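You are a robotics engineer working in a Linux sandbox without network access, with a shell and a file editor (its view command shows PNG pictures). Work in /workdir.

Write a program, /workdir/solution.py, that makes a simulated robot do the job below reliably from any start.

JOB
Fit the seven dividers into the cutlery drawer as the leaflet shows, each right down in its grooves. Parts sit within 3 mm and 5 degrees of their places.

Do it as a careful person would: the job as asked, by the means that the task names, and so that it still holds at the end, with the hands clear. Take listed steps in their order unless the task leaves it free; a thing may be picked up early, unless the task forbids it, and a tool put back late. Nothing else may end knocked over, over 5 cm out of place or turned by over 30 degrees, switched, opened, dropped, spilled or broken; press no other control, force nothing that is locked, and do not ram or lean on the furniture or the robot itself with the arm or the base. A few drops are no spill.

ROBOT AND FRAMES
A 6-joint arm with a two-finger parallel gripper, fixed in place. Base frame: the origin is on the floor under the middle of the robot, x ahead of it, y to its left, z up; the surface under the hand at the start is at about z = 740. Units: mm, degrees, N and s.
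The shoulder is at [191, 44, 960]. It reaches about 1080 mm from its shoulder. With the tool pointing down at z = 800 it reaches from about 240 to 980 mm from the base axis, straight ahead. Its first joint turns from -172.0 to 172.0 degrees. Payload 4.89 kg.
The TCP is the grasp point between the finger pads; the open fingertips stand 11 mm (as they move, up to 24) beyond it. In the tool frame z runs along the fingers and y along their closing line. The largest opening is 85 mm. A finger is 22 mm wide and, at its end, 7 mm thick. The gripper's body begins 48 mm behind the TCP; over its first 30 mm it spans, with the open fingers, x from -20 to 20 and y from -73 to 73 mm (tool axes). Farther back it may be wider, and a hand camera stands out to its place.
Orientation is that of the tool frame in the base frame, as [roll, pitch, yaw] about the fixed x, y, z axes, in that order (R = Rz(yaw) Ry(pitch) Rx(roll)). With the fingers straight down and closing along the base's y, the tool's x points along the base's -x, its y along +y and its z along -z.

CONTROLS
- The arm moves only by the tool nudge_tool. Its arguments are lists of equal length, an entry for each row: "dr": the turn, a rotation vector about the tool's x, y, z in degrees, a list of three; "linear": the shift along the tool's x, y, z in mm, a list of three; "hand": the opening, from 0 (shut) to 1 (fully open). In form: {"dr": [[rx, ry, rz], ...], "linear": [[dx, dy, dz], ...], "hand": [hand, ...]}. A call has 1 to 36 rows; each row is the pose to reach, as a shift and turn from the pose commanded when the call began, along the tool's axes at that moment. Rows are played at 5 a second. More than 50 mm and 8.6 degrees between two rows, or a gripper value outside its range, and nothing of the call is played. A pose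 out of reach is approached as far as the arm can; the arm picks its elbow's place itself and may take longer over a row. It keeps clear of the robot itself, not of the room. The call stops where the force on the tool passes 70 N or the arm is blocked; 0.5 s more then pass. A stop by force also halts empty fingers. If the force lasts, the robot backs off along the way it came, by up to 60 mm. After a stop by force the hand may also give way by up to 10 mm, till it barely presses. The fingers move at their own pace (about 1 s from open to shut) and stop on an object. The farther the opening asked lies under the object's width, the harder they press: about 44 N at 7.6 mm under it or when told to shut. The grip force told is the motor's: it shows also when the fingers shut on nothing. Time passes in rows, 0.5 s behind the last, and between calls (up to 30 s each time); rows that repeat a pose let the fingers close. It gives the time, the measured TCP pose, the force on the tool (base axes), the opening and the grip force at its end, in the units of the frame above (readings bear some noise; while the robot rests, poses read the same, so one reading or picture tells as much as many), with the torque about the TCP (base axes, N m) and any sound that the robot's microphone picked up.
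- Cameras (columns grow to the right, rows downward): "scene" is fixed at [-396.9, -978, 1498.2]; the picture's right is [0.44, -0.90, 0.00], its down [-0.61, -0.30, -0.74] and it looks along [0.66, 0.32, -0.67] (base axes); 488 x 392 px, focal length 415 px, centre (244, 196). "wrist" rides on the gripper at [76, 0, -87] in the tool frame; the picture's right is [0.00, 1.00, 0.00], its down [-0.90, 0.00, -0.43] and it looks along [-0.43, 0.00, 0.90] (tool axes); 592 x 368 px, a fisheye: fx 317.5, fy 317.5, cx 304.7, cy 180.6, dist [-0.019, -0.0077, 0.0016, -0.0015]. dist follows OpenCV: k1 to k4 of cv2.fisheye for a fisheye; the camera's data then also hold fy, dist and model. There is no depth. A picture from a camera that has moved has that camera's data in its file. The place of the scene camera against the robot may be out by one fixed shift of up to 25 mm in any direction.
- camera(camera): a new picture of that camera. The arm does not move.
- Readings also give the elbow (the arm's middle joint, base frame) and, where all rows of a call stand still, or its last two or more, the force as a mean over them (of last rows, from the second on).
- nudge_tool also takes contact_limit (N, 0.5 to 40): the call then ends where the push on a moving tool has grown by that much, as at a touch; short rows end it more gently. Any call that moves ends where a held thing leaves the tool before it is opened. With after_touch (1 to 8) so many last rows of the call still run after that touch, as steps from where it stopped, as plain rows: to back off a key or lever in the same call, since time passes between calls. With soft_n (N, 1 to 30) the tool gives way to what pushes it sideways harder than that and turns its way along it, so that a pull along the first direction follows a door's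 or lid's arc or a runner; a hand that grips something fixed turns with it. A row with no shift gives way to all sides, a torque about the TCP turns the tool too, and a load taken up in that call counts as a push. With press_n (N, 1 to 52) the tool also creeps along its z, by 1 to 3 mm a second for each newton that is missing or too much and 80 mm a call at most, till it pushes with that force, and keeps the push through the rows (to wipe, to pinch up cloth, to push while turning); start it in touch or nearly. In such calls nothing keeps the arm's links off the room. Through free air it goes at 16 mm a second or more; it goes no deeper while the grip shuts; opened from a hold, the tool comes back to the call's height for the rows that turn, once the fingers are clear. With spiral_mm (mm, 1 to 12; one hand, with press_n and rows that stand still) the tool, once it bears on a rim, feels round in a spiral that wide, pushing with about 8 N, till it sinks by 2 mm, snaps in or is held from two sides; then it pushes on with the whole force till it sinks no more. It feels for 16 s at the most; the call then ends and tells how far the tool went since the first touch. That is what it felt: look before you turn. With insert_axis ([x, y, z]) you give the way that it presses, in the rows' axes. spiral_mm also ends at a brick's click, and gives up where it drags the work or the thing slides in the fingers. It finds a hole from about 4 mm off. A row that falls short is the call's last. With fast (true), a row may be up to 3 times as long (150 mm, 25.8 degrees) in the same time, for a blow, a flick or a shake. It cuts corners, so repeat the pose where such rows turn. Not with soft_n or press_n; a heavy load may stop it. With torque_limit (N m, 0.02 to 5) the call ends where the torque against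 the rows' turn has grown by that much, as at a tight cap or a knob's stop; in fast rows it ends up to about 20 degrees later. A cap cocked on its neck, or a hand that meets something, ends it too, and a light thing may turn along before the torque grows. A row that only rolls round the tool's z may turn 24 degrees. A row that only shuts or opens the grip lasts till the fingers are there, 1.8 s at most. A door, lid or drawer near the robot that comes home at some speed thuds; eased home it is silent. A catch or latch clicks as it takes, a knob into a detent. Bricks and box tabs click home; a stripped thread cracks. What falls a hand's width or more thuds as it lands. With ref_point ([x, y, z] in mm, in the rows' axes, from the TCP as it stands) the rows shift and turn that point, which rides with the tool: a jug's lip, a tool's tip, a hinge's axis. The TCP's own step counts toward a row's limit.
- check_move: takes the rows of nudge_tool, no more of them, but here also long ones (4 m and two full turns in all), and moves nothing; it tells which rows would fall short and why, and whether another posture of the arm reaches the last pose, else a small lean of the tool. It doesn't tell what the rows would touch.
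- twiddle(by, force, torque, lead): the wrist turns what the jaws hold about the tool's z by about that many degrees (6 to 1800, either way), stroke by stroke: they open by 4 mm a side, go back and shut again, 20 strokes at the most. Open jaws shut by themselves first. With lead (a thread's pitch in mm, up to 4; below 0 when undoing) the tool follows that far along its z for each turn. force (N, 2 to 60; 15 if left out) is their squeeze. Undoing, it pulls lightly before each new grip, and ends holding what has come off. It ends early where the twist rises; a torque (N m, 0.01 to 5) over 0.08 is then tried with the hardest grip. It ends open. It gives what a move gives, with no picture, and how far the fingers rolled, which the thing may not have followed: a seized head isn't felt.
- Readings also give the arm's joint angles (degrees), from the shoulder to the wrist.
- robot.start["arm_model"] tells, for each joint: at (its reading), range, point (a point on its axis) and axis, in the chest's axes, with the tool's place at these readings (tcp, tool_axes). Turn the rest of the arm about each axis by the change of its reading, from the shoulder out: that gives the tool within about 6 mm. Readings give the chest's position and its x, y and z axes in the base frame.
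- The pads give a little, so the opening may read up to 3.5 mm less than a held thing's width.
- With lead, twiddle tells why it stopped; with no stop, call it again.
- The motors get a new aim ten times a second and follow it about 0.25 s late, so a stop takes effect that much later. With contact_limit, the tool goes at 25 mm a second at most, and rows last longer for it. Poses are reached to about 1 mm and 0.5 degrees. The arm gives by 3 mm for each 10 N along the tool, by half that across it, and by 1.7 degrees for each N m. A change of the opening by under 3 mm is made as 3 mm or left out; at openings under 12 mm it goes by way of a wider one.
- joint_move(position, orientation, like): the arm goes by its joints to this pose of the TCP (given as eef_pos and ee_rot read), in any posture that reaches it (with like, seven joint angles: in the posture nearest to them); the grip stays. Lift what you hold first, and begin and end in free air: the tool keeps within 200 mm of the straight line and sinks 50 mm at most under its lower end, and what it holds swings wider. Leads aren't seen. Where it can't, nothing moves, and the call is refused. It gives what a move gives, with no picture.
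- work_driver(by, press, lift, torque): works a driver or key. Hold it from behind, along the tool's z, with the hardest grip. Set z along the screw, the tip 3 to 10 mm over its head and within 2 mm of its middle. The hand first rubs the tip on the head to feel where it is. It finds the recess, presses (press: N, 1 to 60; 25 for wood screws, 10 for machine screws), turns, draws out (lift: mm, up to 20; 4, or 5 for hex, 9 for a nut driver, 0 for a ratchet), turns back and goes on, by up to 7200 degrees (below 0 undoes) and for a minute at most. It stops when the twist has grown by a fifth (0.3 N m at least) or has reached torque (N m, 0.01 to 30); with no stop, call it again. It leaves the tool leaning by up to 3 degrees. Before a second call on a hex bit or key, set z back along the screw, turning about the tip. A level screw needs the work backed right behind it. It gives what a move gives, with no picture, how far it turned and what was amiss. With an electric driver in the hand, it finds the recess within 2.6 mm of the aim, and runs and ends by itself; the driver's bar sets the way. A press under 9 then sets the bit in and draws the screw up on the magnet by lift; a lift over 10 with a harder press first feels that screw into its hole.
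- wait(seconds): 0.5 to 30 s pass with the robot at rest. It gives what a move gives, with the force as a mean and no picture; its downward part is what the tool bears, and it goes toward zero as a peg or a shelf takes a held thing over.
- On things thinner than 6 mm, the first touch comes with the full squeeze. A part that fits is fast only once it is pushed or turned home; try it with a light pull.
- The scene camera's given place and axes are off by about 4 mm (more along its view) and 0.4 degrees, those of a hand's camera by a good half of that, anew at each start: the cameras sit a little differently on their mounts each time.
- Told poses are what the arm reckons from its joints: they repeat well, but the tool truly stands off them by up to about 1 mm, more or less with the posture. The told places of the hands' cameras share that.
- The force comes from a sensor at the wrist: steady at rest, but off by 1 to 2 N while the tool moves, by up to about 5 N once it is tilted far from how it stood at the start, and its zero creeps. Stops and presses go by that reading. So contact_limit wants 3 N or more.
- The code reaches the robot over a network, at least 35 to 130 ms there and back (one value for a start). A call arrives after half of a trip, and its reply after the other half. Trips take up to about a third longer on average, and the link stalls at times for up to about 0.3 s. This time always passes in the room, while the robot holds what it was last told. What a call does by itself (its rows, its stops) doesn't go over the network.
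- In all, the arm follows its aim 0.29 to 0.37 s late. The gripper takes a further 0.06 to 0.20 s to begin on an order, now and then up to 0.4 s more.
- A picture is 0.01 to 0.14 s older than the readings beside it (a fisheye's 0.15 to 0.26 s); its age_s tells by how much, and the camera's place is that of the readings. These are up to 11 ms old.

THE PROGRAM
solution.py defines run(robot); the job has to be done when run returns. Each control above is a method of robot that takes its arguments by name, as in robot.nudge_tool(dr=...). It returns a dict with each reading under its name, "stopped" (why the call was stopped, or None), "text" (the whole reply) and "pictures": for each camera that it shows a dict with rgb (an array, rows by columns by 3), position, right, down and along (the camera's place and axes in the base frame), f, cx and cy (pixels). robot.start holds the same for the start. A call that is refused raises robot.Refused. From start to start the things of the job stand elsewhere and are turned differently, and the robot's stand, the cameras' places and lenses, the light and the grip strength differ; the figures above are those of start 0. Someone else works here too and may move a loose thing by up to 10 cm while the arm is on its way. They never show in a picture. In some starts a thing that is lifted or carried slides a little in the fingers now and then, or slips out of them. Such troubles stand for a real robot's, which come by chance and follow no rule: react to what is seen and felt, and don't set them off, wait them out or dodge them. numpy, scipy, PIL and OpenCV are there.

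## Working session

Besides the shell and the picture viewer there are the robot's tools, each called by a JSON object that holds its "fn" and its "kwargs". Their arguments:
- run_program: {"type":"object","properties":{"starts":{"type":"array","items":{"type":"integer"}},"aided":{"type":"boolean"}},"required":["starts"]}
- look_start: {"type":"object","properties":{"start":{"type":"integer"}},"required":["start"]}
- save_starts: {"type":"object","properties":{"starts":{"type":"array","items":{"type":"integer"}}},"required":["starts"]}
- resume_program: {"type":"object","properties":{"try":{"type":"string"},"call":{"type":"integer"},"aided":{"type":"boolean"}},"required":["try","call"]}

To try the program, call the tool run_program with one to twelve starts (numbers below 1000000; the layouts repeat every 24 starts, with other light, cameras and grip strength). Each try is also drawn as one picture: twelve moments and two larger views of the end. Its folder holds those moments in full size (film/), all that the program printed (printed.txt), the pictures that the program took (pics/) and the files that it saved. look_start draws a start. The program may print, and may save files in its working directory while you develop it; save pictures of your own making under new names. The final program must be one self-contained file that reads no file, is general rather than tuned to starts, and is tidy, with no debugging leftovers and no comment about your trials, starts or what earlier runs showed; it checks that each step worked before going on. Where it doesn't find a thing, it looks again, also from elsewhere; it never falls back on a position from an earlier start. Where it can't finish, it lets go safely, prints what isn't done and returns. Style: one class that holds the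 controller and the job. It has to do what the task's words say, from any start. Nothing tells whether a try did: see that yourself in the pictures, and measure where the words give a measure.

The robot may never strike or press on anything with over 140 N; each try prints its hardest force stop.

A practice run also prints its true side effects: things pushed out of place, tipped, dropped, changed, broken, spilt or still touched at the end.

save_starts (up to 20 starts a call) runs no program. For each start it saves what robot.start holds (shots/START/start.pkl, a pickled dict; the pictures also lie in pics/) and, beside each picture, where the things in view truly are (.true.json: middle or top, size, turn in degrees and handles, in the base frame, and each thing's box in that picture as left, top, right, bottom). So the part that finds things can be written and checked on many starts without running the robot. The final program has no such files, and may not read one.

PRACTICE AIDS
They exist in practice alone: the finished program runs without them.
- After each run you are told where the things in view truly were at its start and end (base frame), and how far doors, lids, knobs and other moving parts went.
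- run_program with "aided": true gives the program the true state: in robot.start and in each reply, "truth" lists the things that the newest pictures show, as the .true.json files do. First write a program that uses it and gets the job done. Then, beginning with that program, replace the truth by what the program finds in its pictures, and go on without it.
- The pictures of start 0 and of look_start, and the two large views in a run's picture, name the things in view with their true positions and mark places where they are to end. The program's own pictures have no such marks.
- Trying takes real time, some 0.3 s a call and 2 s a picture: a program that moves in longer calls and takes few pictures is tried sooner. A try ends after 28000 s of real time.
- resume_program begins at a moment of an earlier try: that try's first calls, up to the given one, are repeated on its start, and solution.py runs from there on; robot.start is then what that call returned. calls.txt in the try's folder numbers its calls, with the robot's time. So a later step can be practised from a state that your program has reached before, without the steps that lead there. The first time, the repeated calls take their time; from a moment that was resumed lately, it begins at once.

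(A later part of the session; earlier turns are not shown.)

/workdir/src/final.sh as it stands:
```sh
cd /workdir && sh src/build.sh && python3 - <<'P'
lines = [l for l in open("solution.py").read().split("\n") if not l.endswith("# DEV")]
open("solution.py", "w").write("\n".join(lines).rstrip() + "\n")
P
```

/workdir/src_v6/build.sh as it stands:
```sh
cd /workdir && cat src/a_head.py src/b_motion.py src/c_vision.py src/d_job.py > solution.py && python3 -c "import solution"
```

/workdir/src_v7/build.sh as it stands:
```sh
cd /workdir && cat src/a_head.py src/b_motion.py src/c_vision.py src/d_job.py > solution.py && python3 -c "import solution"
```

{"fn": "run_program", "kwargs": {"starts": [23,12,8], "aided": true}}

```text
start 23: the program ran to its end; ended at 2944 s after 1328 calls; force stops 4, the hardest at 162 N; side effects: none; picture: runs/036_start23/film.png
truly, at the start (base frame, mm): cutlery drawer middle [278.0, -510.0, 787.0], turned -132.0 degrees; long divider middle [109.0, -753.0, 769.0], turned -53.0 degrees; long divider middle [71.0, -782.0, 769.0], turned -53.0 degrees; cross divider middle [-98.0, -816.0, 769.0], turned -118.0 degrees; short divider middle [551.0, -227.0, 769.0], turned -163.0 degrees; short divider middle [584.0, -332.0, 769.0], turned -163.0 degrees; short divider middle [499.0, -243.0, 769.0], turned -163.0 degrees; short divider middle [532.0, -348.0, 769.0], turned -163.0 degrees; divider rack middle [541.0, -287.0, 749.0], turned -163.0 degrees
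truly, at the end (base frame, mm): cutlery drawer middle [276.0, -509.0, 787.0], turned -131.0 degrees; long divider middle [287.0, -552.0, 775.0], turned -131.0 degrees; long divider middle [231.0, -503.0, 775.0], turned -131.0 degrees; cross divider middle [213.0, -581.0, 775.0], turned -131.0 degrees; short divider middle [321.0, -569.0, 775.0], turned -132.0 degrees; short divider middle [479.0, -391.0, 746.0], turned 39.0 degrees; short divider middle [400.0, -479.0, 775.0], turned -132.0 degrees; short divider middle [305.0, -474.0, 775.0], turned -131.0 degrees; divider rack middle [502.0, -323.0, 749.0], turned -141.0 degrees
Not done: divider 7, a short one, is not seen right down in its grooves.

start 12: the program ran to its end; ended at 2546 s after 1124 calls; force stops 0; side effects: none; picture: runs/036_start12/film.png
truly, at the start (base frame, mm): cutlery drawer middle [385.0, -528.0, 787.0], turned -135.0 degrees; long divider middle [170.0, -754.0, 769.0], turned -49.0 degrees; long divider middle [133.0, -785.0, 769.0], turned -49.0 degrees; cross divider middle [-22.0, -793.0, 769.0], turned -140.0 degrees; short divider middle [570.0, -234.0, 769.0], turned -111.0 degrees; short divider middle [672.0, -273.0, 769.0], turned -111.0 degrees; short divider middle [550.0, -284.0, 769.0], turned -111.0 degrees; short divider middle [653.0, -324.0, 769.0], turned -111.0 degrees; divider rack middle [611.0, -279.0, 749.0], turned -111.0 degrees
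truly, at the end (base frame, mm): cutlery drawer middle [385.0, -528.0, 787.0], turned -135.0 degrees; long divider middle [393.0, -573.0, 775.0], turned -135.0 degrees; long divider middle [341.0, -520.0, 775.0], turned -136.0 degrees; cross divider middle [317.0, -596.0, 775.0], turned 44.0 degrees; short divider middle [511.0, -508.0, 775.0], turned -136.0 degrees; short divider middle [417.0, -497.0, 775.0], turned 45.0 degrees; short divider middle [425.0, -592.0, 775.0], turned -135.0 degrees; short divider middle [408.0, -403.0, 775.0], turned -136.0 degrees; divider rack middle [612.0, -278.0, 749.0], turned -111.0 degrees

start 8: the program ran to its end; ended at 2644 s after 1086 calls; force stops 0; side effects: none; picture: runs/036_start8/film.png
truly, at the start (base frame, mm): cutlery drawer middle [443.0, -649.0, 787.0], turned -140.0 degrees; long divider middle [231.0, -848.0, 769.0], turned -45.0 degrees; long divider middle [197.0, -882.0, 769.0], turned -45.0 degrees; cross divider middle [187.0, -990.0, 769.0], turned -126.0 degrees; short divider middle [661.0, -293.0, 769.0], turned -130.0 degrees; short divider middle [745.0, -363.0, 769.0], turned -130.0 degrees; short divider middle [626.0, -334.0, 769.0], turned -130.0 degrees; short divider middle [710.0, -405.0, 769.0], turned -130.0 degrees
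truly, at the end (base frame, mm): cutlery drawer middle [443.0, -649.0, 787.0], turned -140.0 degrees; long divider middle [446.0, -693.0, 775.0], turned -140.0 degrees; long divider middle [399.0, -637.0, 775.0], turned -140.0 degrees; cross divider middle [369.0, -710.0, 775.0], turned -140.0 degrees; short divider middle [541.0, -476.0, 838.0], turned -140.0 degrees; short divider middle [745.0, -363.0, 769.0], turned -130.0 degrees; short divider middle [570.0, -639.0, 775.0], turned -140.0 degrees; short divider middle [710.0, -405.0, 769.0], turned -130.0 degrees; leaflet middle [715.0, -779.0, 873.0], turned -133.0 degrees; divider rack middle [686.0, -349.0, 749.0], turned -130.0 degrees
Not done: divider 5, a short one, is not seen right down in its grooves.
Not done: divider 6, a short one, is not seen right down in its grooves.
Not done: divider 7, a short one, is not seen right down in its grooves.
```

```bash
cd /workdir && sh src/final.sh && cmp solution.py final_candidate.py && python3 dev/rec4.py 036; cat runs/036_start*/printed.txt
```

```text
start12:
  long IN
  long drop6/21 R(285,-9,17) @66/-2 d11G47 set @90/0 d14G46 set @0/-0 IN
  cross takefail drop9/22 R(299,-52,17) @89/-5 d14G46 left setfail R(258,4,5) @-82/-0 d-15 d-15 d-17 slide(30,-1)>(-8.5,0.1,-1.4) @-82/0 d-16 d-15 d-18 slide(3,70)>(-0.1,48.7,0.) @82/0 d-10 d-15 d-15 slide(-3,-70)>(1.3,-69.,-0.5) @-82/0 d-17 d-17 d-16 slide(-3,-70)>(0.4,-69.4,-0.1) @82/-0 d5G46 set R(-208,-66,100) @90/-0 d14G46 set @-0/0 IN
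  short drop3/18 R(-365,-79,25) @1/0 IN
  short drop6/20 R(-292,-29,8) @82/1 d8G69 set @-90/0 d14G46 set @0/-0 IN
  short drop6/19 R(-283,62,-0) @-90/-0 d7G69 set @90/0 d8G69 set @-90/0 d14G46 set @0/-0 IN
  short drop3/17 R(-356,39,30) @-10/0 IN
  final
start23:
  long IN
  long drop3/21 R(317,24,25) @-0/-0 IN
  cross drop6/23 R(391,-50,25) @0/-0 IN
  short drop4/17 R(-369,-14,31) @5/-0 IN
  short drop4/23 R(-446,22,10) @-69/0 d-1 d-1 d-1 slide(24,-15)>(26.9,-0.6,-6.4) @64/-0 d0 d-2 d0 slide(24,-13)>(26.6,0.2,-3.1) @80/-0 d-4 d-3 d-4 slide(-27,11)>(-29.1,0.5,0.2) @80/0 d-3 d-3 d-3 slide(-26,-65)>(-0.,70.2,0.8) @-80/0 d-3 d-4 d-4 slide(-28,10)>(-29.2,0.4,0.6) R(-427,-3,7) @80/-0 d-4 d-4 d-3 slide(28,-10)>(21.1,-1.4,-0.1) @80/-1 d-3 d-3 d-3 slide(-28,8)>(-30.,-0.3,1.1) @81/-0 d-4 d-4 d-4 slide(-18,-68)>(-0.9,69.7,1.2) @-81/0 d-4 d-4 d-4 slide(29,-7)>(29.2,0.2,-1.1) @-81/0 d-4 d-4 d5G46 set R(-210,-68,96) @-90/0 d13G46 set @-0/0 IN
  short drop3/16 R(-279,92,35) @-0/0 IN
  short drop5/17 R(-259,74,13) @69/1 d6G69 setfail R(-259,76,14) @-70/-2 d3G69 setfail R(-255,73,19) @72/0 d-9 d-64 d-63 slide(-11,-69)>(1.,-12.5,-7.3) @81/0 d-50 d-70 d-54 slide(-29,5)>(29.1,-0.5,-8.9) @99/-0 d-53 d-69 slide(-11,-69)>(1.1,-5.4,-9.) @80/0 d-64 slide(-29,5)>(29.9,-0.3,-7.8) @81/0 d-63 d-53 slide(-11,-69)>(-0.3,-5.8,-9.4)
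  final
start8:
  long IN
  long drop7/22 R(261,-19,20) @67/-2 d13G46 set @90/-0 d14G46 set @0/-0 IN
  cross drop7/20 R(275,61,16) @90/4 d14G46 left setfail R(275,61,16) @115/-0 d-42 d-57 d-57 slide(5,-70)>(-1.3,-70.,-3.4) @114/-0 d-40 d-57 d-57 slide(27,2)>(-17.4,-0.,3.1) @100/0 d-54 d-57 d-57 slide(5,-70)>(0.6,-69.3,0.1) @-99/-0 d-49 d-56 d-56 slide(5,-70)>(0.3,-69.9,-0.) @-99/-0 d4G46 set R(-213,-71,97) @90/-0 d14G46 set @0/0 IN
  short drop5/19 R(-346,-92,23) @-1/-0 IN
  short drop7/25 R(-332,-71,3) @-90/-0 d0 d0 d-0 slide(29,6)>(-29.6,0.5,1.3) @-89/0 d7G69 set @89/-0 d8G69 set @89/-0 d8G69 set @89/0 d8G69 set R(-210,-70,99) @89/-0 d8G69 left setfail R(-113,-86,39) @-89/51 d14G46 set @-89/0 d8G69 set @90/-0 d7G69 set @89/-0 d7G69 set @89/-0 d7G69 set
  final
Not done: divider 7, a short one, is not seen right down in its grooves.
Not done: divider 5, a short one, is not seen right down in its grooves.
Not done: divider 6, a short one, is not seen right down in its grooves.
Not done: divider 7, a short one, is not seen right down in its grooves.
```

```bash
cd /workdir; ls runs | tail -8; grep -n STOP runs/036_start23/log.txt | head -20; wc -l src/*.py
```

```text
035_start167
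035_start168
035_start169
035_start170
035_start171
036_start12
036_start23
036_start8
527:STOP stopped in row 6: the force on the tool changed by as much as was asked; the commanded pose now lies on the row's line, as far along as the tool got : 54.5 | grasp_force: 0.2 | joint angles: [-31.9, 32.7, 0.0, 106.4, 131.4, 99.4, 42.6] | elbow: [259.0, -114.9, 1317.2] | joints allow a turn about the tool's z of: [130.0, -210.0] | chest position: [0.1, -0.2, 959.9] | chest axes: [[1.0, 0.0, 0.0], [0.0, 1.0, 0.0], [0.0, 0.0, 1.0]] | stopped in row 6: the force on the tool changed by as much as was asked; the commanded pose now lies on the row's line, as far along as the tool got
529:STOP stopped in row 6: the force on the tool changed by as much as was asked; the commanded pose now lies on the row's line, as far along as the tool got : 54.5 | grasp_force: 0.0 | joint angles: [-32.2, 32.9, 0.0, 106.0, 131.2, 99.2, 41.8] | elbow: [259.0, -117.1, 1317.0] | joints allow a turn about the tool's z of: [130.0, -210.0] | chest position: [0.1, -0.2, 959.9] | chest axes: [[1.0, 0.0, 0.0], [0.0, 1.0, 0.0], [0.0, 0.0, 1.0]] | stopped in row 6: the force on the tool changed by as much as was asked; the commanded pose now lies on the row's line, as far along as the tool got
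531:STOP stopped in row 6: the force on the tool changed by as much as was asked; the commanded pose now lies on the row's line, as far along as the tool got : 54.5 | grasp_force: 0.1 | joint angles: [-31.6, 32.3, 0.0, 107.1, 131.6, 99.1, 42.9] | elbow: [257.0, -113.1, 1319.1] | joints allow a turn about the tool's z of: [130.0, -210.0] | chest position: [0.1, -0.2, 959.9] | chest axes: [[1.0, 0.0, 0.0], [0.0, 1.0, 0.0], [0.0, 0.0, 1.0]] | stopped in row 6: the force on the tool changed by as much as was asked; the commanded pose now lies on the row's line, as far along as the tool got
538:STOP stopped in row 8: the force on the tool changed by as much as was asked; the commanded pose now lies on the row's line, as far along as the tool got  0.0 | grasp_force: 31.4 | joint angles: [-36.2, 28.1, 0.0, 113.8, 141.8, 90.0, -52.4] | elbow: [225.9, -111.8, 1335.1] | joints allow a turn about the tool's z of: [220.0, -120.0] | chest position: [0.1, -0.2, 959.9] | chest axes: [[1.0, 0.0, 0.0], [0.0, 1.0, 0.0], [0.0, 0.0, 1.0]] | stopped in row 8: the force on the tool changed by as much as was asked; the commanded pose now lies on the row's line, as far along as the tool got
558:STOP stopped in row 7: the force on the tool changed by as much as was asked; the commanded pose now lies on the row's line, as far along as the tool got : 54.5 | grasp_force: 0.4 | joint angles: [-33.7, 30.9, 0.0, 110.6, 134.5, 99.8, 36.1] | elbow: [244.9, -115.0, 1324.9] | joints allow a turn about the tool's z of: [130.0, -210.0] | chest position: [0.1, -0.2, 959.9] | chest axes: [[1.0, 0.0, 0.0], [0.0, 1.0, 0.0], [0.0, 0.0, 1.0]] | stopped in row 7: the force on the tool changed by as much as was asked; the commanded pose now lies on the row's line, as far along as the tool got
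560:STOP stopped in row 6: the force on the tool changed by as much as was asked; the commanded pose now lies on the row's line, as far along as the tool got : 54.5 | grasp_force: 0.2 | joint angles: [-34.0, 31.1, 0.0, 109.7, 133.8, 99.7, 36.3] | elbow: [246.1, -117.0, 1324.0] | joints allow a turn about the tool's z of: [130.0, -210.0] | chest position: [0.1, -0.2, 959.9] | chest axes: [[1.0, 0.0, 0.0], [0.0, 1.0, 0.0], [0.0, 0.0, 1.0]] | stopped in row 6: the force on the tool changed by as much as was asked; the commanded pose now lies on the row's line, as far along as the tool got
562:STOP stopped in row 7: the force on the tool changed by as much as was asked; the commanded pose now lies on the row's line, as far along as the tool got : 54.5 | grasp_force: 0.1 | joint angles: [-33.4, 30.5, 0.0, 111.4, 135.0, 99.7, 36.4] | elbow: [244.1, -112.9, 1326.2] | joints allow a turn about the tool's z of: [130.0, -210.0] | chest position: [0.1, -0.2, 959.9] | chest axes: [[1.0, 0.0, 0.0], [0.0, 1.0, 0.0], [0.0, 0.0, 1.0]] | stopped in row 7: the force on the tool changed by as much as was asked; the commanded pose now lies on the row's line, as far along as the tool got
569:STOP stopped in row 9: the force on the tool changed by as much as was asked; the commanded pose now lies on the row's line, as far along as the tool got  0.0 | grasp_force: 34.5 | joint angles: [-38.2, 26.4, 0.0, 117.1, 143.6, 90.3, -58.7] | elbow: [213.0, -110.9, 1340.9] | joints allow a turn about the tool's z of: [230.0, -110.0] | chest position: [0.1, -0.2, 959.9] | chest axes: [[1.0, 0.0, 0.0], [0.0, 1.0, 0.0], [0.0, 0.0, 1.0]] | stopped in row 9: the force on the tool changed by as much as was asked; the commanded pose now lies on the row's line, as far along as the tool got
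589:STOP stopped in row 5: the force on the tool changed by as much as was asked; the commanded pose now lies on the row's line, as far along as the tool got : 54.5 | grasp_force: 0.1 | joint angles: [-34.4, 29.7, 0.0, 112.4, 137.1, 98.5, 30.1] | elbow: [237.9, -112.9, 1328.9] | joints allow a turn about the tool's z of: [140.0, -200.0] | chest position: [0.1, -0.2, 959.9] | chest axes: [[1.0, 0.0, 0.0], [0.0, 1.0, 0.0], [0.0, 0.0, 1.0]] | stopped in row 5: the force on the tool changed by as much as was asked; the commanded pose now lies on the row's line, as far along as the tool got
591:STOP stopped in row 5: the force on the tool changed by as much as was asked; the commanded pose now lies on the row's line, as far along as the tool got : 54.5 | grasp_force: 0.2 | joint angles: [-34.7, 30.1, 0.0, 111.7, 136.8, 98.6, 29.8] | elbow: [239.1, -115.1, 1327.9] | joints allow a turn about the tool's z of: [140.0, -200.0] | chest position: [0.1, -0.2, 959.9] | chest axes: [[1.0, 0.0, 0.0], [0.0, 1.0, 0.0], [0.0, 0.0, 1.0]] | stopped in row 5: the force on the tool changed by as much as was asked; the commanded pose now lies on the row's line, as far along as the tool got
593:STOP stopped in row 4: the force on the tool changed by as much as was asked; the commanded pose now lies on the row's line, as far along as the tool got : 54.5 | grasp_force: 0.0 | joint angles: [-34.2, 29.2, 0.0, 113.3, 137.9, 98.1, 30.2] | elbow: [235.2, -110.9, 1331.0] | joints allow a turn about the tool's z of: [140.0, -200.0] | chest position: [0.1, -0.2, 959.9] | chest axes: [[1.0, 0.0, 0.0], [0.0, 1.0, 0.0], [0.0, 0.0, 1.0]] | stopped in row 4: the force on the tool changed by as much as was asked; the commanded pose now lies on the row's line, as far along as the tool got
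600:STOP stopped in row 10: the force on the tool changed by as much as was asked; the commanded pose now lies on the row's line, as far along as the tool got 0.0 | grasp_force: 34.3 | joint angles: [-38.6, 27.2, 0.0, 117.6, 144.9, 90.2, -64.8] | elbow: [215.9, -116.1, 1338.0] | joints allow a turn about the tool's z of: [240.0, -110.0] | chest position: [0.1, -0.2, 959.9] | chest axes: [[1.0, 0.0, 0.0], [0.0, 1.0, 0.0], [0.0, 0.0, 1.0]] | stopped in row 10: the force on the tool changed by as much as was asked; the commanded pose now lies on the row's line, as far along as the tool got
620:STOP stopped in row 5: the force on the tool changed by as much as was asked; the commanded pose now lies on the row's line, as far along as the tool got : 54.5 | grasp_force: 0.2 | joint angles: [-34.1, 29.9, 0.0, 112.0, 136.5, 98.9, 30.2] | elbow: [239.0, -113.1, 1327.9] | joints allow a turn about the tool's z of: [140.0, -200.0] | chest position: [0.1, -0.2, 959.9] | chest axes: [[1.0, 0.0, 0.0], [0.0, 1.0, 0.0], [0.0, 0.0, 1.0]] | stopped in row 5: the force on the tool changed by as much as was asked; the commanded pose now lies on the row's line, as far along as the tool got
622:STOP stopped in row 5: the force on the tool changed by as much as was asked; the commanded pose now lies on the row's line, as far along as the tool got : 54.5 | grasp_force: 0.1 | joint angles: [-34.5, 30.3, 0.0, 111.4, 136.6, 98.9, 29.8] | elbow: [240.0, -116.0, 1327.0] | joints allow a turn about the tool's z of: [140.0, -200.0] | chest position: [0.1, -0.2, 959.9] | chest axes: [[1.0, 0.0, 0.0], [0.0, 1.0, 0.0], [0.0, 0.0, 1.0]] | stopped in row 5: the force on the tool changed by as much as was asked; the commanded pose now lies on the row's line, as far along as the tool got
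624:STOP stopped in row 5: the force on the tool changed by as much as was asked; the commanded pose now lies on the row's line, as far along as the tool got : 54.5 | grasp_force: 0.1 | joint angles: [-33.8, 29.5, 0.0, 112.8, 137.2, 98.9, 30.5] | elbow: [238.1, -111.2, 1330.0] | joints allow a turn about the tool's z of: [140.0, -200.0] | chest position: [0.1, -0.2, 959.9] | chest axes: [[1.0, 0.0, 0.0], [0.0, 1.0, 0.0], [0.0, 0.0, 1.0]] | stopped in row 5: the force on the tool changed by as much as was asked; the commanded pose now lies on the row's line, as far along as the tool got
631:STOP stopped in row 10: the force on the tool changed by as much as was asked; the commanded pose now lies on the row's line, as far along as the tool got 0.0 | grasp_force: 34.7 | joint angles: [-38.7, 27.3, 0.0, 117.6, 144.9, 89.9, -65.1] | elbow: [217.2, -116.0, 1337.9] | joints allow a turn about the tool's z of: [240.0, -110.0] | chest position: [0.1, -0.2, 959.9] | chest axes: [[1.0, 0.0, 0.0], [0.0, 1.0, 0.0], [0.0, 0.0, 1.0]] | stopped in row 10: the force on the tool changed by as much as was asked; the commanded pose now lies on the row's line, as far along as the tool got
651:STOP stopped in row 5: the force on the tool changed by as much as was asked; the commanded pose now lies on the row's line, as far along as the tool got : 54.5 | grasp_force: 0.2 | joint angles: [-33.3, 28.9, 0.0, 114.2, 138.8, 98.7, 29.6] | elbow: [234.9, -107.0, 1332.1] | joints allow a turn about the tool's z of: [140.0, -200.0] | chest position: [0.1, -0.2, 959.9] | chest axes: [[1.0, 0.0, 0.0], [0.0, 1.0, 0.0], [0.0, 0.0, 1.0]] | stopped in row 5: the force on the tool changed by as much as was asked; the commanded pose now lies on the row's line, as far along as the tool got
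653:STOP stopped in row 5: the force on the tool changed by as much as was asked; the commanded pose now lies on the row's line, as far along as the tool got : 54.5 | grasp_force: 0.1 | joint angles: [-33.6, 29.3, 0.0, 113.4, 138.5, 98.7, 29.3] | elbow: [236.9, -109.1, 1330.9] | joints allow a turn about the tool's z of: [140.0, -200.0] | chest position: [0.1, -0.2, 959.9] | chest axes: [[1.0, 0.0, 0.0], [0.0, 1.0, 0.0], [0.0, 0.0, 1.0]] | stopped in row 5: the force on the tool changed by as much as was asked; the commanded pose now lies on the row's line, as far along as the tool got
655:STOP stopped in row 5: the force on the tool changed by as much as was asked; the commanded pose now lies on the row's line, as far along as the tool got : 54.5 | grasp_force: 0.3 | joint angles: [-33.2, 28.5, 0.0, 114.9, 139.1, 98.4, 29.3] | elbow: [233.0, -105.0, 1334.0] | joints allow a turn about the tool's z of: [140.0, -200.0] | chest position: [0.1, -0.2, 959.9] | chest axes: [[1.0, 0.0, 0.0], [0.0, 1.0, 0.0], [0.0, 0.0, 1.0]] | stopped in row 5: the force on the tool changed by as much as was asked; the commanded pose now lies on the row's line, as far along as the tool got
661:STOP stopped in row 10: the force on the tool changed by as much as was asked; the commanded pose now lies on the row's line, as far along as the tool got 0.0 | grasp_force: 34.5 | joint angles: [-37.7, 26.6, 0.0, 119.1, 145.8, 90.0, -64.9] | elbow: [215.1, -111.0, 1339.9] | joints allow a turn about the tool's z of: [240.0, -110.0] | chest position: [0.1, -0.2, 959.9] | chest axes: [[1.0, 0.0, 0.0], [0.0, 1.0, 0.0], [0.0, 0.0, 1.0]] | stopped in row 10: the force on the tool changed by as much as was asked; the commanded pose now lies on the row's line, as far along as the tool got
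  331 src/a_head.py
   74 src/b_motion.py
  174 src/c_vision.py
  543 src/d_job.py
 1122 total
```

```bash
cd /workdir; cat src/a_head.py src/b_motion.py
```

```text
"""Fits the seven dividers into the cutlery drawer, in the order and at the places that the leaflet shows.

Things are found by colour in pictures of the hand camera and then measured by fitting the edges of box models.
Above the drawer one picture gives both the grooves and the held divider; the last millimetre is felt by force.
Poses are 4 x 4 matrices in the base frame; units are mm, degrees and N.
"""
from itertools import product
from types import SimpleNamespace

import cv2
import numpy as np
from numpy.linalg import inv, norm
from scipy.ndimage import map_coordinates
from scipy.spatial.transform import Rotation

# The drawer's frame lies on the table under the middle of its inside, with x away from the handle.
# A divider's frame lies in the middle of its lower edge, with x along it.
TABLE, FLOOR, RIM, PANEL, RACK, HEIGHT = 740.0, 12.0, 60.0, 95.0, 6.0, 46.0
LANE, SHORT_SLOTS, CROSS_SLOT = 36.67, (-130.0, -70.0, -10.0), 70.0
CARCASS = np.array([((-202, 202), (-117, 117), (0, FLOOR)), ((-220, -202), (-128, 128), (0, PANEL))]
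                   + [((-202, 202), y, (FLOOR, RIM)) for y in ((-117, -108.5), (108.5, 117))]
                   + [(x, (-108.5, 108.5), (FLOOR, RIM)) for x in ((-202, -193.5), (193.5, 202))])

# The leaflet's steps: kind, x, y and turn in the drawer's frame.
LEAFLET = [("long", 0, LANE, 0), ("long", 0, -LANE, 0), ("cross", CROSS_SLOT, 0, 90),
           ("short", -130, 73.6, 90), ("short", -10, 73.6, 90), ("short", -70, 0, 90), ("short", -130, -73.6, 90)]

# The ways round that look different, and where along each divider the fingers have room, the best first.
WAYS = {"drawer": (0, 180), "long": (0, 180), "cross": (0,), "short": (0,)}
GRIP_POINTS = {"long": (10, 10, 25, -30, 40, -45, 95, -95), "cross": (70, -70, 80, -80), "short": (0,)}

ARM_BASE = np.array([60.0, 0.0, 960.0])
OPEN, AJAR, SHUT = 1.0, 0.38, 0.0
ATTEMPTS = 7
FALL_RADIUS = 200.0
GRIP_HEIGHT, CARRY_HEIGHT, SURVEY_HEIGHT = HEIGHT - 3, 925.0, 1090.0

# How far a fit may expect each of a pose's six axes to be off.
AXES = ("x", "y", "z", "roll", "pitch", "yaw")
FIXED = (1e-6,) * 6
ON_TABLE = (5, 5, 1e-6, 1e-6, 1e-6, 3)
STANDING = (5, 5, 0.2, 1e-6, 1e-6, 3)
GRIPPED = (3, 1, 0.5, 0.02, 0.2, 0.02)
IN_HAND = (0.3, 0.5, 0.5, 0.02, 0.4, 0.02)
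ASKEW = (0.3, 1, 0.5, 0.02, 0.4, 1)
IN_DRAWER = (1.5, 0.7, 4, 0.7, 1.5, 0.5)
FALLEN = (5, 5, 5, 8, 8, 8)
MOUNT = (3, 3, 3, 0.4, 0.4, 0.4)


def frame(x=0.0, y=0.0, z=0.0, roll=0.0, pitch=0.0, yaw=0.0):
    pose = np.eye(4)
    pose[:3, :3] = Rotation.from_euler("xyz", [roll, pitch, yaw], degrees=True).as_matrix()
    pose[:3, 3] = x, y, z
    return pose


def twist(step, pivot=(0, 0, 0)):
    """The pose for a shift and a rotation vector about a point."""
    pose = np.eye(4)
    pose[:3, :3] = Rotation.from_rotvec(step[3:], degrees=True).as_matrix()
    pose[:3, 3] = step[:3] + pivot - pose[:3, :3] @ pivot
    return pose


def untwist(pose):
    return np.r_[pose[:3, 3], Rotation.from_matrix(pose[:3, :3]).as_rotvec(degrees=True)]


def span(half, count):
    return np.linspace(-half, half, count)


def apply(pose, points):
    return np.asarray(points) @ pose[:3, :3].T + pose[:3, 3]


def heading(vector):
    return np.degrees(np.arctan2(vector[1], vector[0]))


def wrap(angle):
    return (angle + 180) % 360 - 180


def angles(pose):
    return Rotation.from_matrix(pose[:3, :3]).as_euler("xyz", degrees=True)


def polar(pose):
    """A tool pose as distance and bearing from the arm's first axis, height, roll, pitch and yaw."""
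    offset = pose[:3, 3] - ARM_BASE
    roll, pitch, yaw = angles(pose)
    return np.array([norm(offset[:2]), heading(offset), pose[2, 3], roll % 360, pitch, yaw])


def unpolar(radius, bearing, z, roll, pitch, yaw):
    x, y = ARM_BASE[:2] + radius * np.array([np.cos(np.radians(bearing)), np.sin(np.radians(bearing))])
    return frame(x, y, z, roll, pitch, yaw)


def posture(pose):
    """For a tool pose: the arm's stretch, how far its elbow keeps from the mast beside it, its last joint,
    and how much the tool points back along the arm."""
    wrist = pose[:3, 3] - 242 * pose[:3, 2] - ARM_BASE
    first = heading(wrist) - np.degrees(np.arcsin(min(1, 133.6 / norm(wrist[:2]))))
    out, side, _ = frame(yaw=first)[:3, :3].T
    link = np.cross(pose[:3, 2], side)
    link /= norm(link)
    ahead, up = (wrist - 100 * link) @ out, (wrist - 100 * link)[2]
    stretch = np.hypot(ahead, up)
    bend = np.arccos(np.clip((425 ** 2 + stretch ** 2 - 392 ** 2) / (2 * 425 * stretch), -1, 1))
    lean = 90 - np.degrees(np.arctan2(up, ahead) + bend)
    last = heading([-link @ pose[:3, 0], link @ pose[:3, 1]])
    return stretch, first + 106 + 0.6 * max(0, lean - 30), last, -out @ pose[:3, 2]


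def reachable(pose):
    stretch, room, last, _ = posture(pose)
    return 250 < stretch < 808 and room > 0 and abs(last) < 168


def within_reach(pose):
    """The pose itself, or a near one that the arm reaches."""
    for _ in range(80):
        if reachable(pose):
            break
        stretch, room, last, _ = posture(pose)
        pose = unpolar(*polar(pose) + [10 * (int(stretch <= 250) - int(stretch >= 808)), int(room <= 0), 0, 0, 0,
                                       3 * np.sign(last) * (abs(last) >= 168)])
    return pose


def path(start, goal, step, turn=7.2):
    """Tool poses up to a goal, round the arm's base and the way round that the last joint allows."""
    change = polar(goal) - polar(start)
    twisting = change[1] - posture(goal)[2] + posture(start)[2]
    change[5] = twisting + wrap(change[5] - twisting)
    way = np.hypot(norm(change[[0, 2]]), np.radians(change[1]) * max(polar(goal)[0], polar(start)[0]))
    count = int(max(way / step, norm(change[3:]) / turn)) + 1
    return [unpolar(*polar(start) + change * (k + 1) / count) for k in range(count)]


def raised(pose, rise):
    return frame(z=rise) @ pose


def at_height(pose, z):
    return raised(pose, z - pose[2, 3])


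def between(half, slots, width):
    """The stretches of -half..half that the slots leave standing."""
    cuts = [-half] + [slot + side * width / 2 for slot in slots for side in (-1, 1)] + [half]
    return list(zip(cuts[::2], cuts[1::2]))


def solid(boxes, length, thickness):
    """A union of boxes, each given by its three ranges, with points sampled along its outer edges."""
    boxes = np.sort(np.array(boxes, float), axis=2)
    points, runs, outward = [], [], []
    for box, axis, sides in product(boxes, range(3), product((0, 1), repeat=2)):
        across = [k for k in range(3) if k != axis]
        count = int(max(np.ptp(box[axis]) / 4, np.clip(np.ptp(box[axis]) * 0.8, 3, 6)))
        edge, out = np.zeros((count, 3)), np.zeros((2, 3))
        edge[:, axis] = np.linspace(*box[axis], count + 2)[1:-1]
        edge[:, across] = box[across, sides]
        out[[0, 1], across] = 2 * np.array(sides) - 1
        beside = edge[:, None, None] + 0.1 * (np.array([[1, 1], [1, -1], [-1, 1]]) @ out)[:, None]
        edge = edge[~((beside > boxes[..., 0]) & (beside < boxes[..., 1])).all(3).any((1, 2))]
        points += list(edge)
        runs += [np.eye(3)[axis]] * len(edge)
        outward += [out.sum(0)] * len(edge)
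    points, outward = np.array(points), np.array(outward)
    # Edges are rounded, so they show a little inside the box.
    return SimpleNamespace(boxes=boxes, points=points - 0.2 * outward, skin=points + 0.1 * outward,
                           runs=np.array(runs), length=length, thickness=thickness)


def drawer_shape():
    boxes = list(CARCASS)
    for side in (-1, 1):
        boxes += [(x, (105 * side, 108.5 * side), (FLOOR, RIM))
                  for x in between(193.5, SHORT_SLOTS + (CROSS_SLOT,), 7.2)]
        boxes += [((190 * side, 193.5 * side), y, (FLOOR, RIM)) for y in between(105, (-LANE, LANE), 11.2)]
    return solid(boxes, 404, 234)


def long_shape():
    web = [((x - 3.6, x + 3.6), (-2, 2), (0, HEIGHT)) for x in SHORT_SLOTS]
    under_notch = [((CROSS_SLOT - 3.6, CROSS_SLOT + 3.6), (-5, 5), (0, HEIGHT / 2))]
    full = [(x, (-5, 5), (0, HEIGHT)) for x in between(192.5, SHORT_SLOTS + (CROSS_SLOT,), 7.2)]
    return solid(web + under_notch + full, 385, 10)


def cross_shape():
    legs = [(x, (-3, 3), (0, HEIGHT / 2)) for x in between(107, (-LANE, LANE), 11.2)]
    return solid(legs + [((-107, 107), (-3, 3), (HEIGHT / 2, HEIGHT))], 214, 6)


SHAPES = {"drawer": drawer_shape(), "long": long_shape(), "cross": cross_shape(),
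          "short": solid([((-34.4, 34.4), (-3, 3), (0, HEIGHT))], 68.8, 6)}
STEPS = [(kind, frame(x, y, FLOOR, yaw=turn)) for kind, x, y, turn in LEAFLET]
HANDLE = solid([((-254, -220), (-60, 60), (53, 67))], 34, 120)
HAND_CAMERA = np.array([((20, 100), (-25, 25), (-130, -70))])


def fingertip(width):
    """How far the fingertips stand beyond the TCP at an opening."""
    return 25.5 - 12 * (width / 85) ** 2


def gripper_boxes(width):
    """Boxes round the fingers and their links, in the tool's frame."""
    half, tip = width / 2, fingertip(width)
    boxes = []
    for side in (-1, 1):
        boxes += [((-13, 13), (side * (half - 0.5), side * (half + 10)), (tip - 42, tip)),
                  ((-17, 17), (side * (half + 1), side * (half + 19)), (tip - 60, tip - 20)),
                  ((-22, 22), (side * (half * 0.6 + 1), side * 76), (-60, tip - 46))]
    return np.sort(np.array(boxes, float), axis=2)


def hidden(points, eye, boxes):
    """Which of the points have one of the boxes between them and the eye."""
    way = (eye - points)[:, None, :, None]
    cuts = (boxes - points[:, None, :, None]) / np.where(abs(way) < 1e-9, 1e-9, way)
    enter, leave = cuts.min(3).max(2), cuts.max(3).min(2)
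    return ((leave > enter) & (leave > 0) & (enter < 1)).any(1)


def camera_pose(picture):
    pose = frame(*picture["position"])
    pose[:3, :3] = Rotation.from_matrix(np.c_[picture["right"], picture["down"], picture["along"]]).as_matrix()
    return pose


def project(lens, points):
    """Pixels of points given in the fisheye camera's frame."""
    radius = np.hypot(points[..., 0], points[..., 1]) + 1e-9
    angle = np.arctan2(radius, points[..., 2])
    bent = angle * np.polyval(list(lens["dist"])[::-1] + [1], np.minimum(angle, 1.3) ** 2)
    return points[..., :2] * (bent / radius)[..., None] * [lens["f"], lens["fy"]] + [lens["cx"], lens["cy"]]


def sample(image, pixels):
    return cv2.remap(image, pixels.astype(np.float32), None, cv2.INTER_LINEAR)


def edge_votes(image):
    """Eight pictures, one under the other, of how well an edge shows across each of eight directions."""
    column, row = np.meshgrid(*[np.arange(-4, 5)] * 2)
    votes = []
    for angle in np.arange(8) * np.pi / 8:
        across, along = np.cos(angle) * column + np.sin(angle) * row, np.cos(angle) * row - np.sin(angle) * column
        kernel = across * np.exp(-across ** 2 / 1.6 - along ** 2 / 6)
        change = (cv2.filter2D(image, -1, kernel / (kernel * across).sum()) ** 2).sum(2)
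        vote = change / (change + 7 ** 2)
        votes.append(vote - cv2.blur(vote, (13, 13)))
    return np.vstack(votes)


def nearest_edges(image, pixels, normals, reach):
    """Offset and strength of the clearest change of colour near each point, along its normal."""
    offsets = np.arange(-np.ceil(reach) - 2.25, np.ceil(reach) + 2.3, 0.5)
    line = pixels[:, None] + offsets[:, None] * normals[:, None]
    along = (normals[:, ::-1] * [1, -1])[:, None]
    colours = sum(cv2.remap(image, (line + k * along).astype(np.float32), None, cv2.INTER_CUBIC,
                            borderMode=cv2.BORDER_REPLICATE) for k in (-1, 0, 1)) / 3
    strength, offsets = norm(colours[:, 3:] - colours[:, :-3], axis=2), offsets[1:-4] + 0.75
    before, here, after = strength[:, :-2], strength[:, 1:-1], strength[:, 2:]
    peaks = here * ((here > before) & (here >= after))
    pick = np.arange(len(peaks)), np.argmax(peaks * np.exp(-(offsets / reach) ** 2), axis=1)
    fraction = 0.5 * (before - after)[pick] / np.minimum((before - 2 * here + after)[pick], -1e-6)
    return offsets[pick[1]] + 0.5 * np.clip(fraction, -1, 1), peaks[pick]


def best_bars(plan, cell, length, width, gap, count):
    """Column, row, turn and score of the rectangles that a plan fills best while it is empty round them."""
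    size = len(plan)
    middle = (size - 1) / 2
    best, turns = np.full(plan.shape, -1.0, np.float32), np.zeros(plan.shape)

    def means(image, size, shifts):
        blurred = cv2.blur(image, tuple(max(1, 2 * round(side / cell / 2 - 0.5) + 1) for side in size))
        return [np.roll(blurred, np.round(np.array(shift) / cell).astype(int), (1, 0)) for shift in shifts]

    for turn in np.arange(0, 180, 2.0):
        rotation = cv2.getRotationMatrix2D((middle, middle), turn, 1)
        turned = cv2.warpAffine(plan, rotation, (size, size))
        pieces = means(turned, (23, width), [(x, 0) for x in span(length / 2 - 12, round(length / 23))])
        sides = means(turned, (length, 6), [(0, y) for y in span(width / 2 + gap, 2)])
        ends = means(turned, (gap, width), [(x, 0) for x in span(length / 2 + 0.8 * gap, 2)])
        score = (np.min(pieces, 0) + np.mean(pieces, 0)) / 2 - 0.25 * sum(sides) - 0.6 * np.max(ends, 0)
        score = cv2.warpAffine(score, rotation, (size, size), flags=cv2.INTER_LINEAR | cv2.WARP_INVERSE_MAP)
        turns[score > best] = turn
        best = np.maximum(best, score)
    found = []
    for _ in range(count):
        row, column = np.unravel_index(np.argmax(best), best.shape)
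        found.append((column, row, turns[row, column], best[row, column]))
        extent = (1.2 * length / cell, (width + 50) / cell)
        corners = cv2.boxPoints(((float(column), float(row)), extent, turns[row, column]))
        cv2.fillPoly(best, [corners.round().astype(np.int32)], -1)
    return found


def best_plate(fill, cell, shape, radius):
    """Pose and score of the divider that a grid of cells fills best while it is empty round its edges.

    Its middle lies within a radius of the grid's.
    """
    half, random = shape.length / 2, np.random.default_rng(0)
    along = span(half - 4, int(half / 9) + 2)
    inside = list(product(along, span(shape.thickness / 2 - 1, 2), span(HEIGHT / 2 - 4, 3)))
    ring = [(x, 0, z) for x, z in [*product(along, span(HEIGHT / 2 + 7, 2)), *product(span(half + 7, 2), span(15, 3))]]
    weights = np.r_[np.ones(len(inside)) / len(inside), -0.5 * np.ones(len(ring)) / len(ring)]
    chance = fill.ravel().astype(float) ** 3 + 1e-12
    middles = np.unravel_index(random.choice(fill.size, 8000, p=chance / chance.sum()), fill.shape)
    tries = np.c_[cell * np.transpose(middles), random.uniform(-1, 1, (8000, 3)) * [90, 2500 / half, 180]]
    for spread in np.geomspace(12, 0.4, 30):
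        turns = Rotation.from_euler("xyz", tries[:, 3:], degrees=True).as_matrix()
        points = turns @ np.transpose(inside + ring) + tries[:, :3, None]
        scores = map_coordinates(fill, points.transpose(1, 0, 2) / cell, order=1) @ weights
        scores *= norm(tries[:, :2] - cell * len(fill) / 2, axis=1) < radius
        best = tries[np.argsort(-scores)[:100]]
        steps = random.normal(size=(1500, 6)) * spread * [1, 1, 1, 2, 70 / half, 70 / half]
        tries = np.r_[best, np.repeat(best, 15, 0) + steps * (random.random((1500, 6)) < 0.5)]
    return frame(*best[0]), scores.max()


class DrawerFitter:
    """Holds the controller and the job."""

    def __init__(self, robot):
        self.robot = robot
        self.reading = robot.start
        self.aim = self.tool()
        self.hand = OPEN
        self.told_mount = inv(self.aim) @ camera_pose(robot.start["pictures"]["wrist"])
        self.mount_error = np.eye(4)
        self.trims = 0
        self.cast = None
        self.wood = None
        self.drawer = None
        self.loose = []
        self.seated = []
        self.held = None
        self.released_at = None
        self.surveys = 0
        self.slides = 0
        self.views = []

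    # Moving

    def tool(self):
        return frame(*self.reading["eef_pos"], *self.reading["ee_rot"])

    def force(self):
        return np.array(self.reading.get("mean force", self.reading["ft_force"]))

    def play(self, poses, **options):
        """Runs the tool through the poses. Returns whether it came to the last one."""
        for first in range(0, len(poses), 20):
            rows = np.round([untwist(inv(self.aim) @ pose) for pose in poses[first:first + 20]], 1)
            try:
                self.reading = self.robot.nudge_tool(dr=rows[:, 3:].tolist(), linear=rows[:, :3].tolist(),
                                                     hand=[self.hand] * len(rows), **options)
            except self.robot.Refused as refusal:
                print("A move was refused:", refusal)
                return False
            self.aim = self.aim @ twist(rows[-1])
            if self.reading["stopped"] or "out of reach" in self.reading["text"]:
                LOG("STOP", self.reading["stopped"], self.reading["text"][-420:].replace("\n", " | "))  # DEV
                self.aim = self.tool()
                return False
        return True

    def take_bearings(self):
        """At rest in free air the tool stands within half a step of its aim; any more is an error in the aim kept."""
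        off = untwist(frame(*-self.aim[:3, 3]) @ self.tool() @ inv(self.aim) @ frame(*self.aim[:3, 3]))
        half_steps = np.array([0.7, 0.7, 0.7, 0.32, 0.32, 0.32])
        LOG("  off", np.round(off, 2))  # DEV
        self.aim = twist(off - np.clip(off, -half_steps, half_steps), self.aim[:3, 3]) @ self.aim

    def move(self, *goals, step=45, rest=3, **options):
        """Goes to each goal in turn."""
        poses, start = [], self.aim
        for goal in goals:
            poses += path(start, goal, step)
            start = goal
        if len(poses) % 20 + rest > 20:
            return self.play(poses, **options) and self.play([start] * rest)
        return self.play(poses + [start] * rest, **options)

    def travel(self, goal):
        """Rises, goes across above everything low, and comes down on the goal."""
        height = max(goal[2, 3], self.aim[2, 3], CARRY_HEIGHT)
        start, end = (within_reach(at_height(pose, height)) for pose in (self.aim, goal))
        return self.move(start, *map(within_reach, path(start, end, 85, 22)), goal)

    def grip(self, opening):
        self.hand = opening
        self.play([self.aim] * 5)
```

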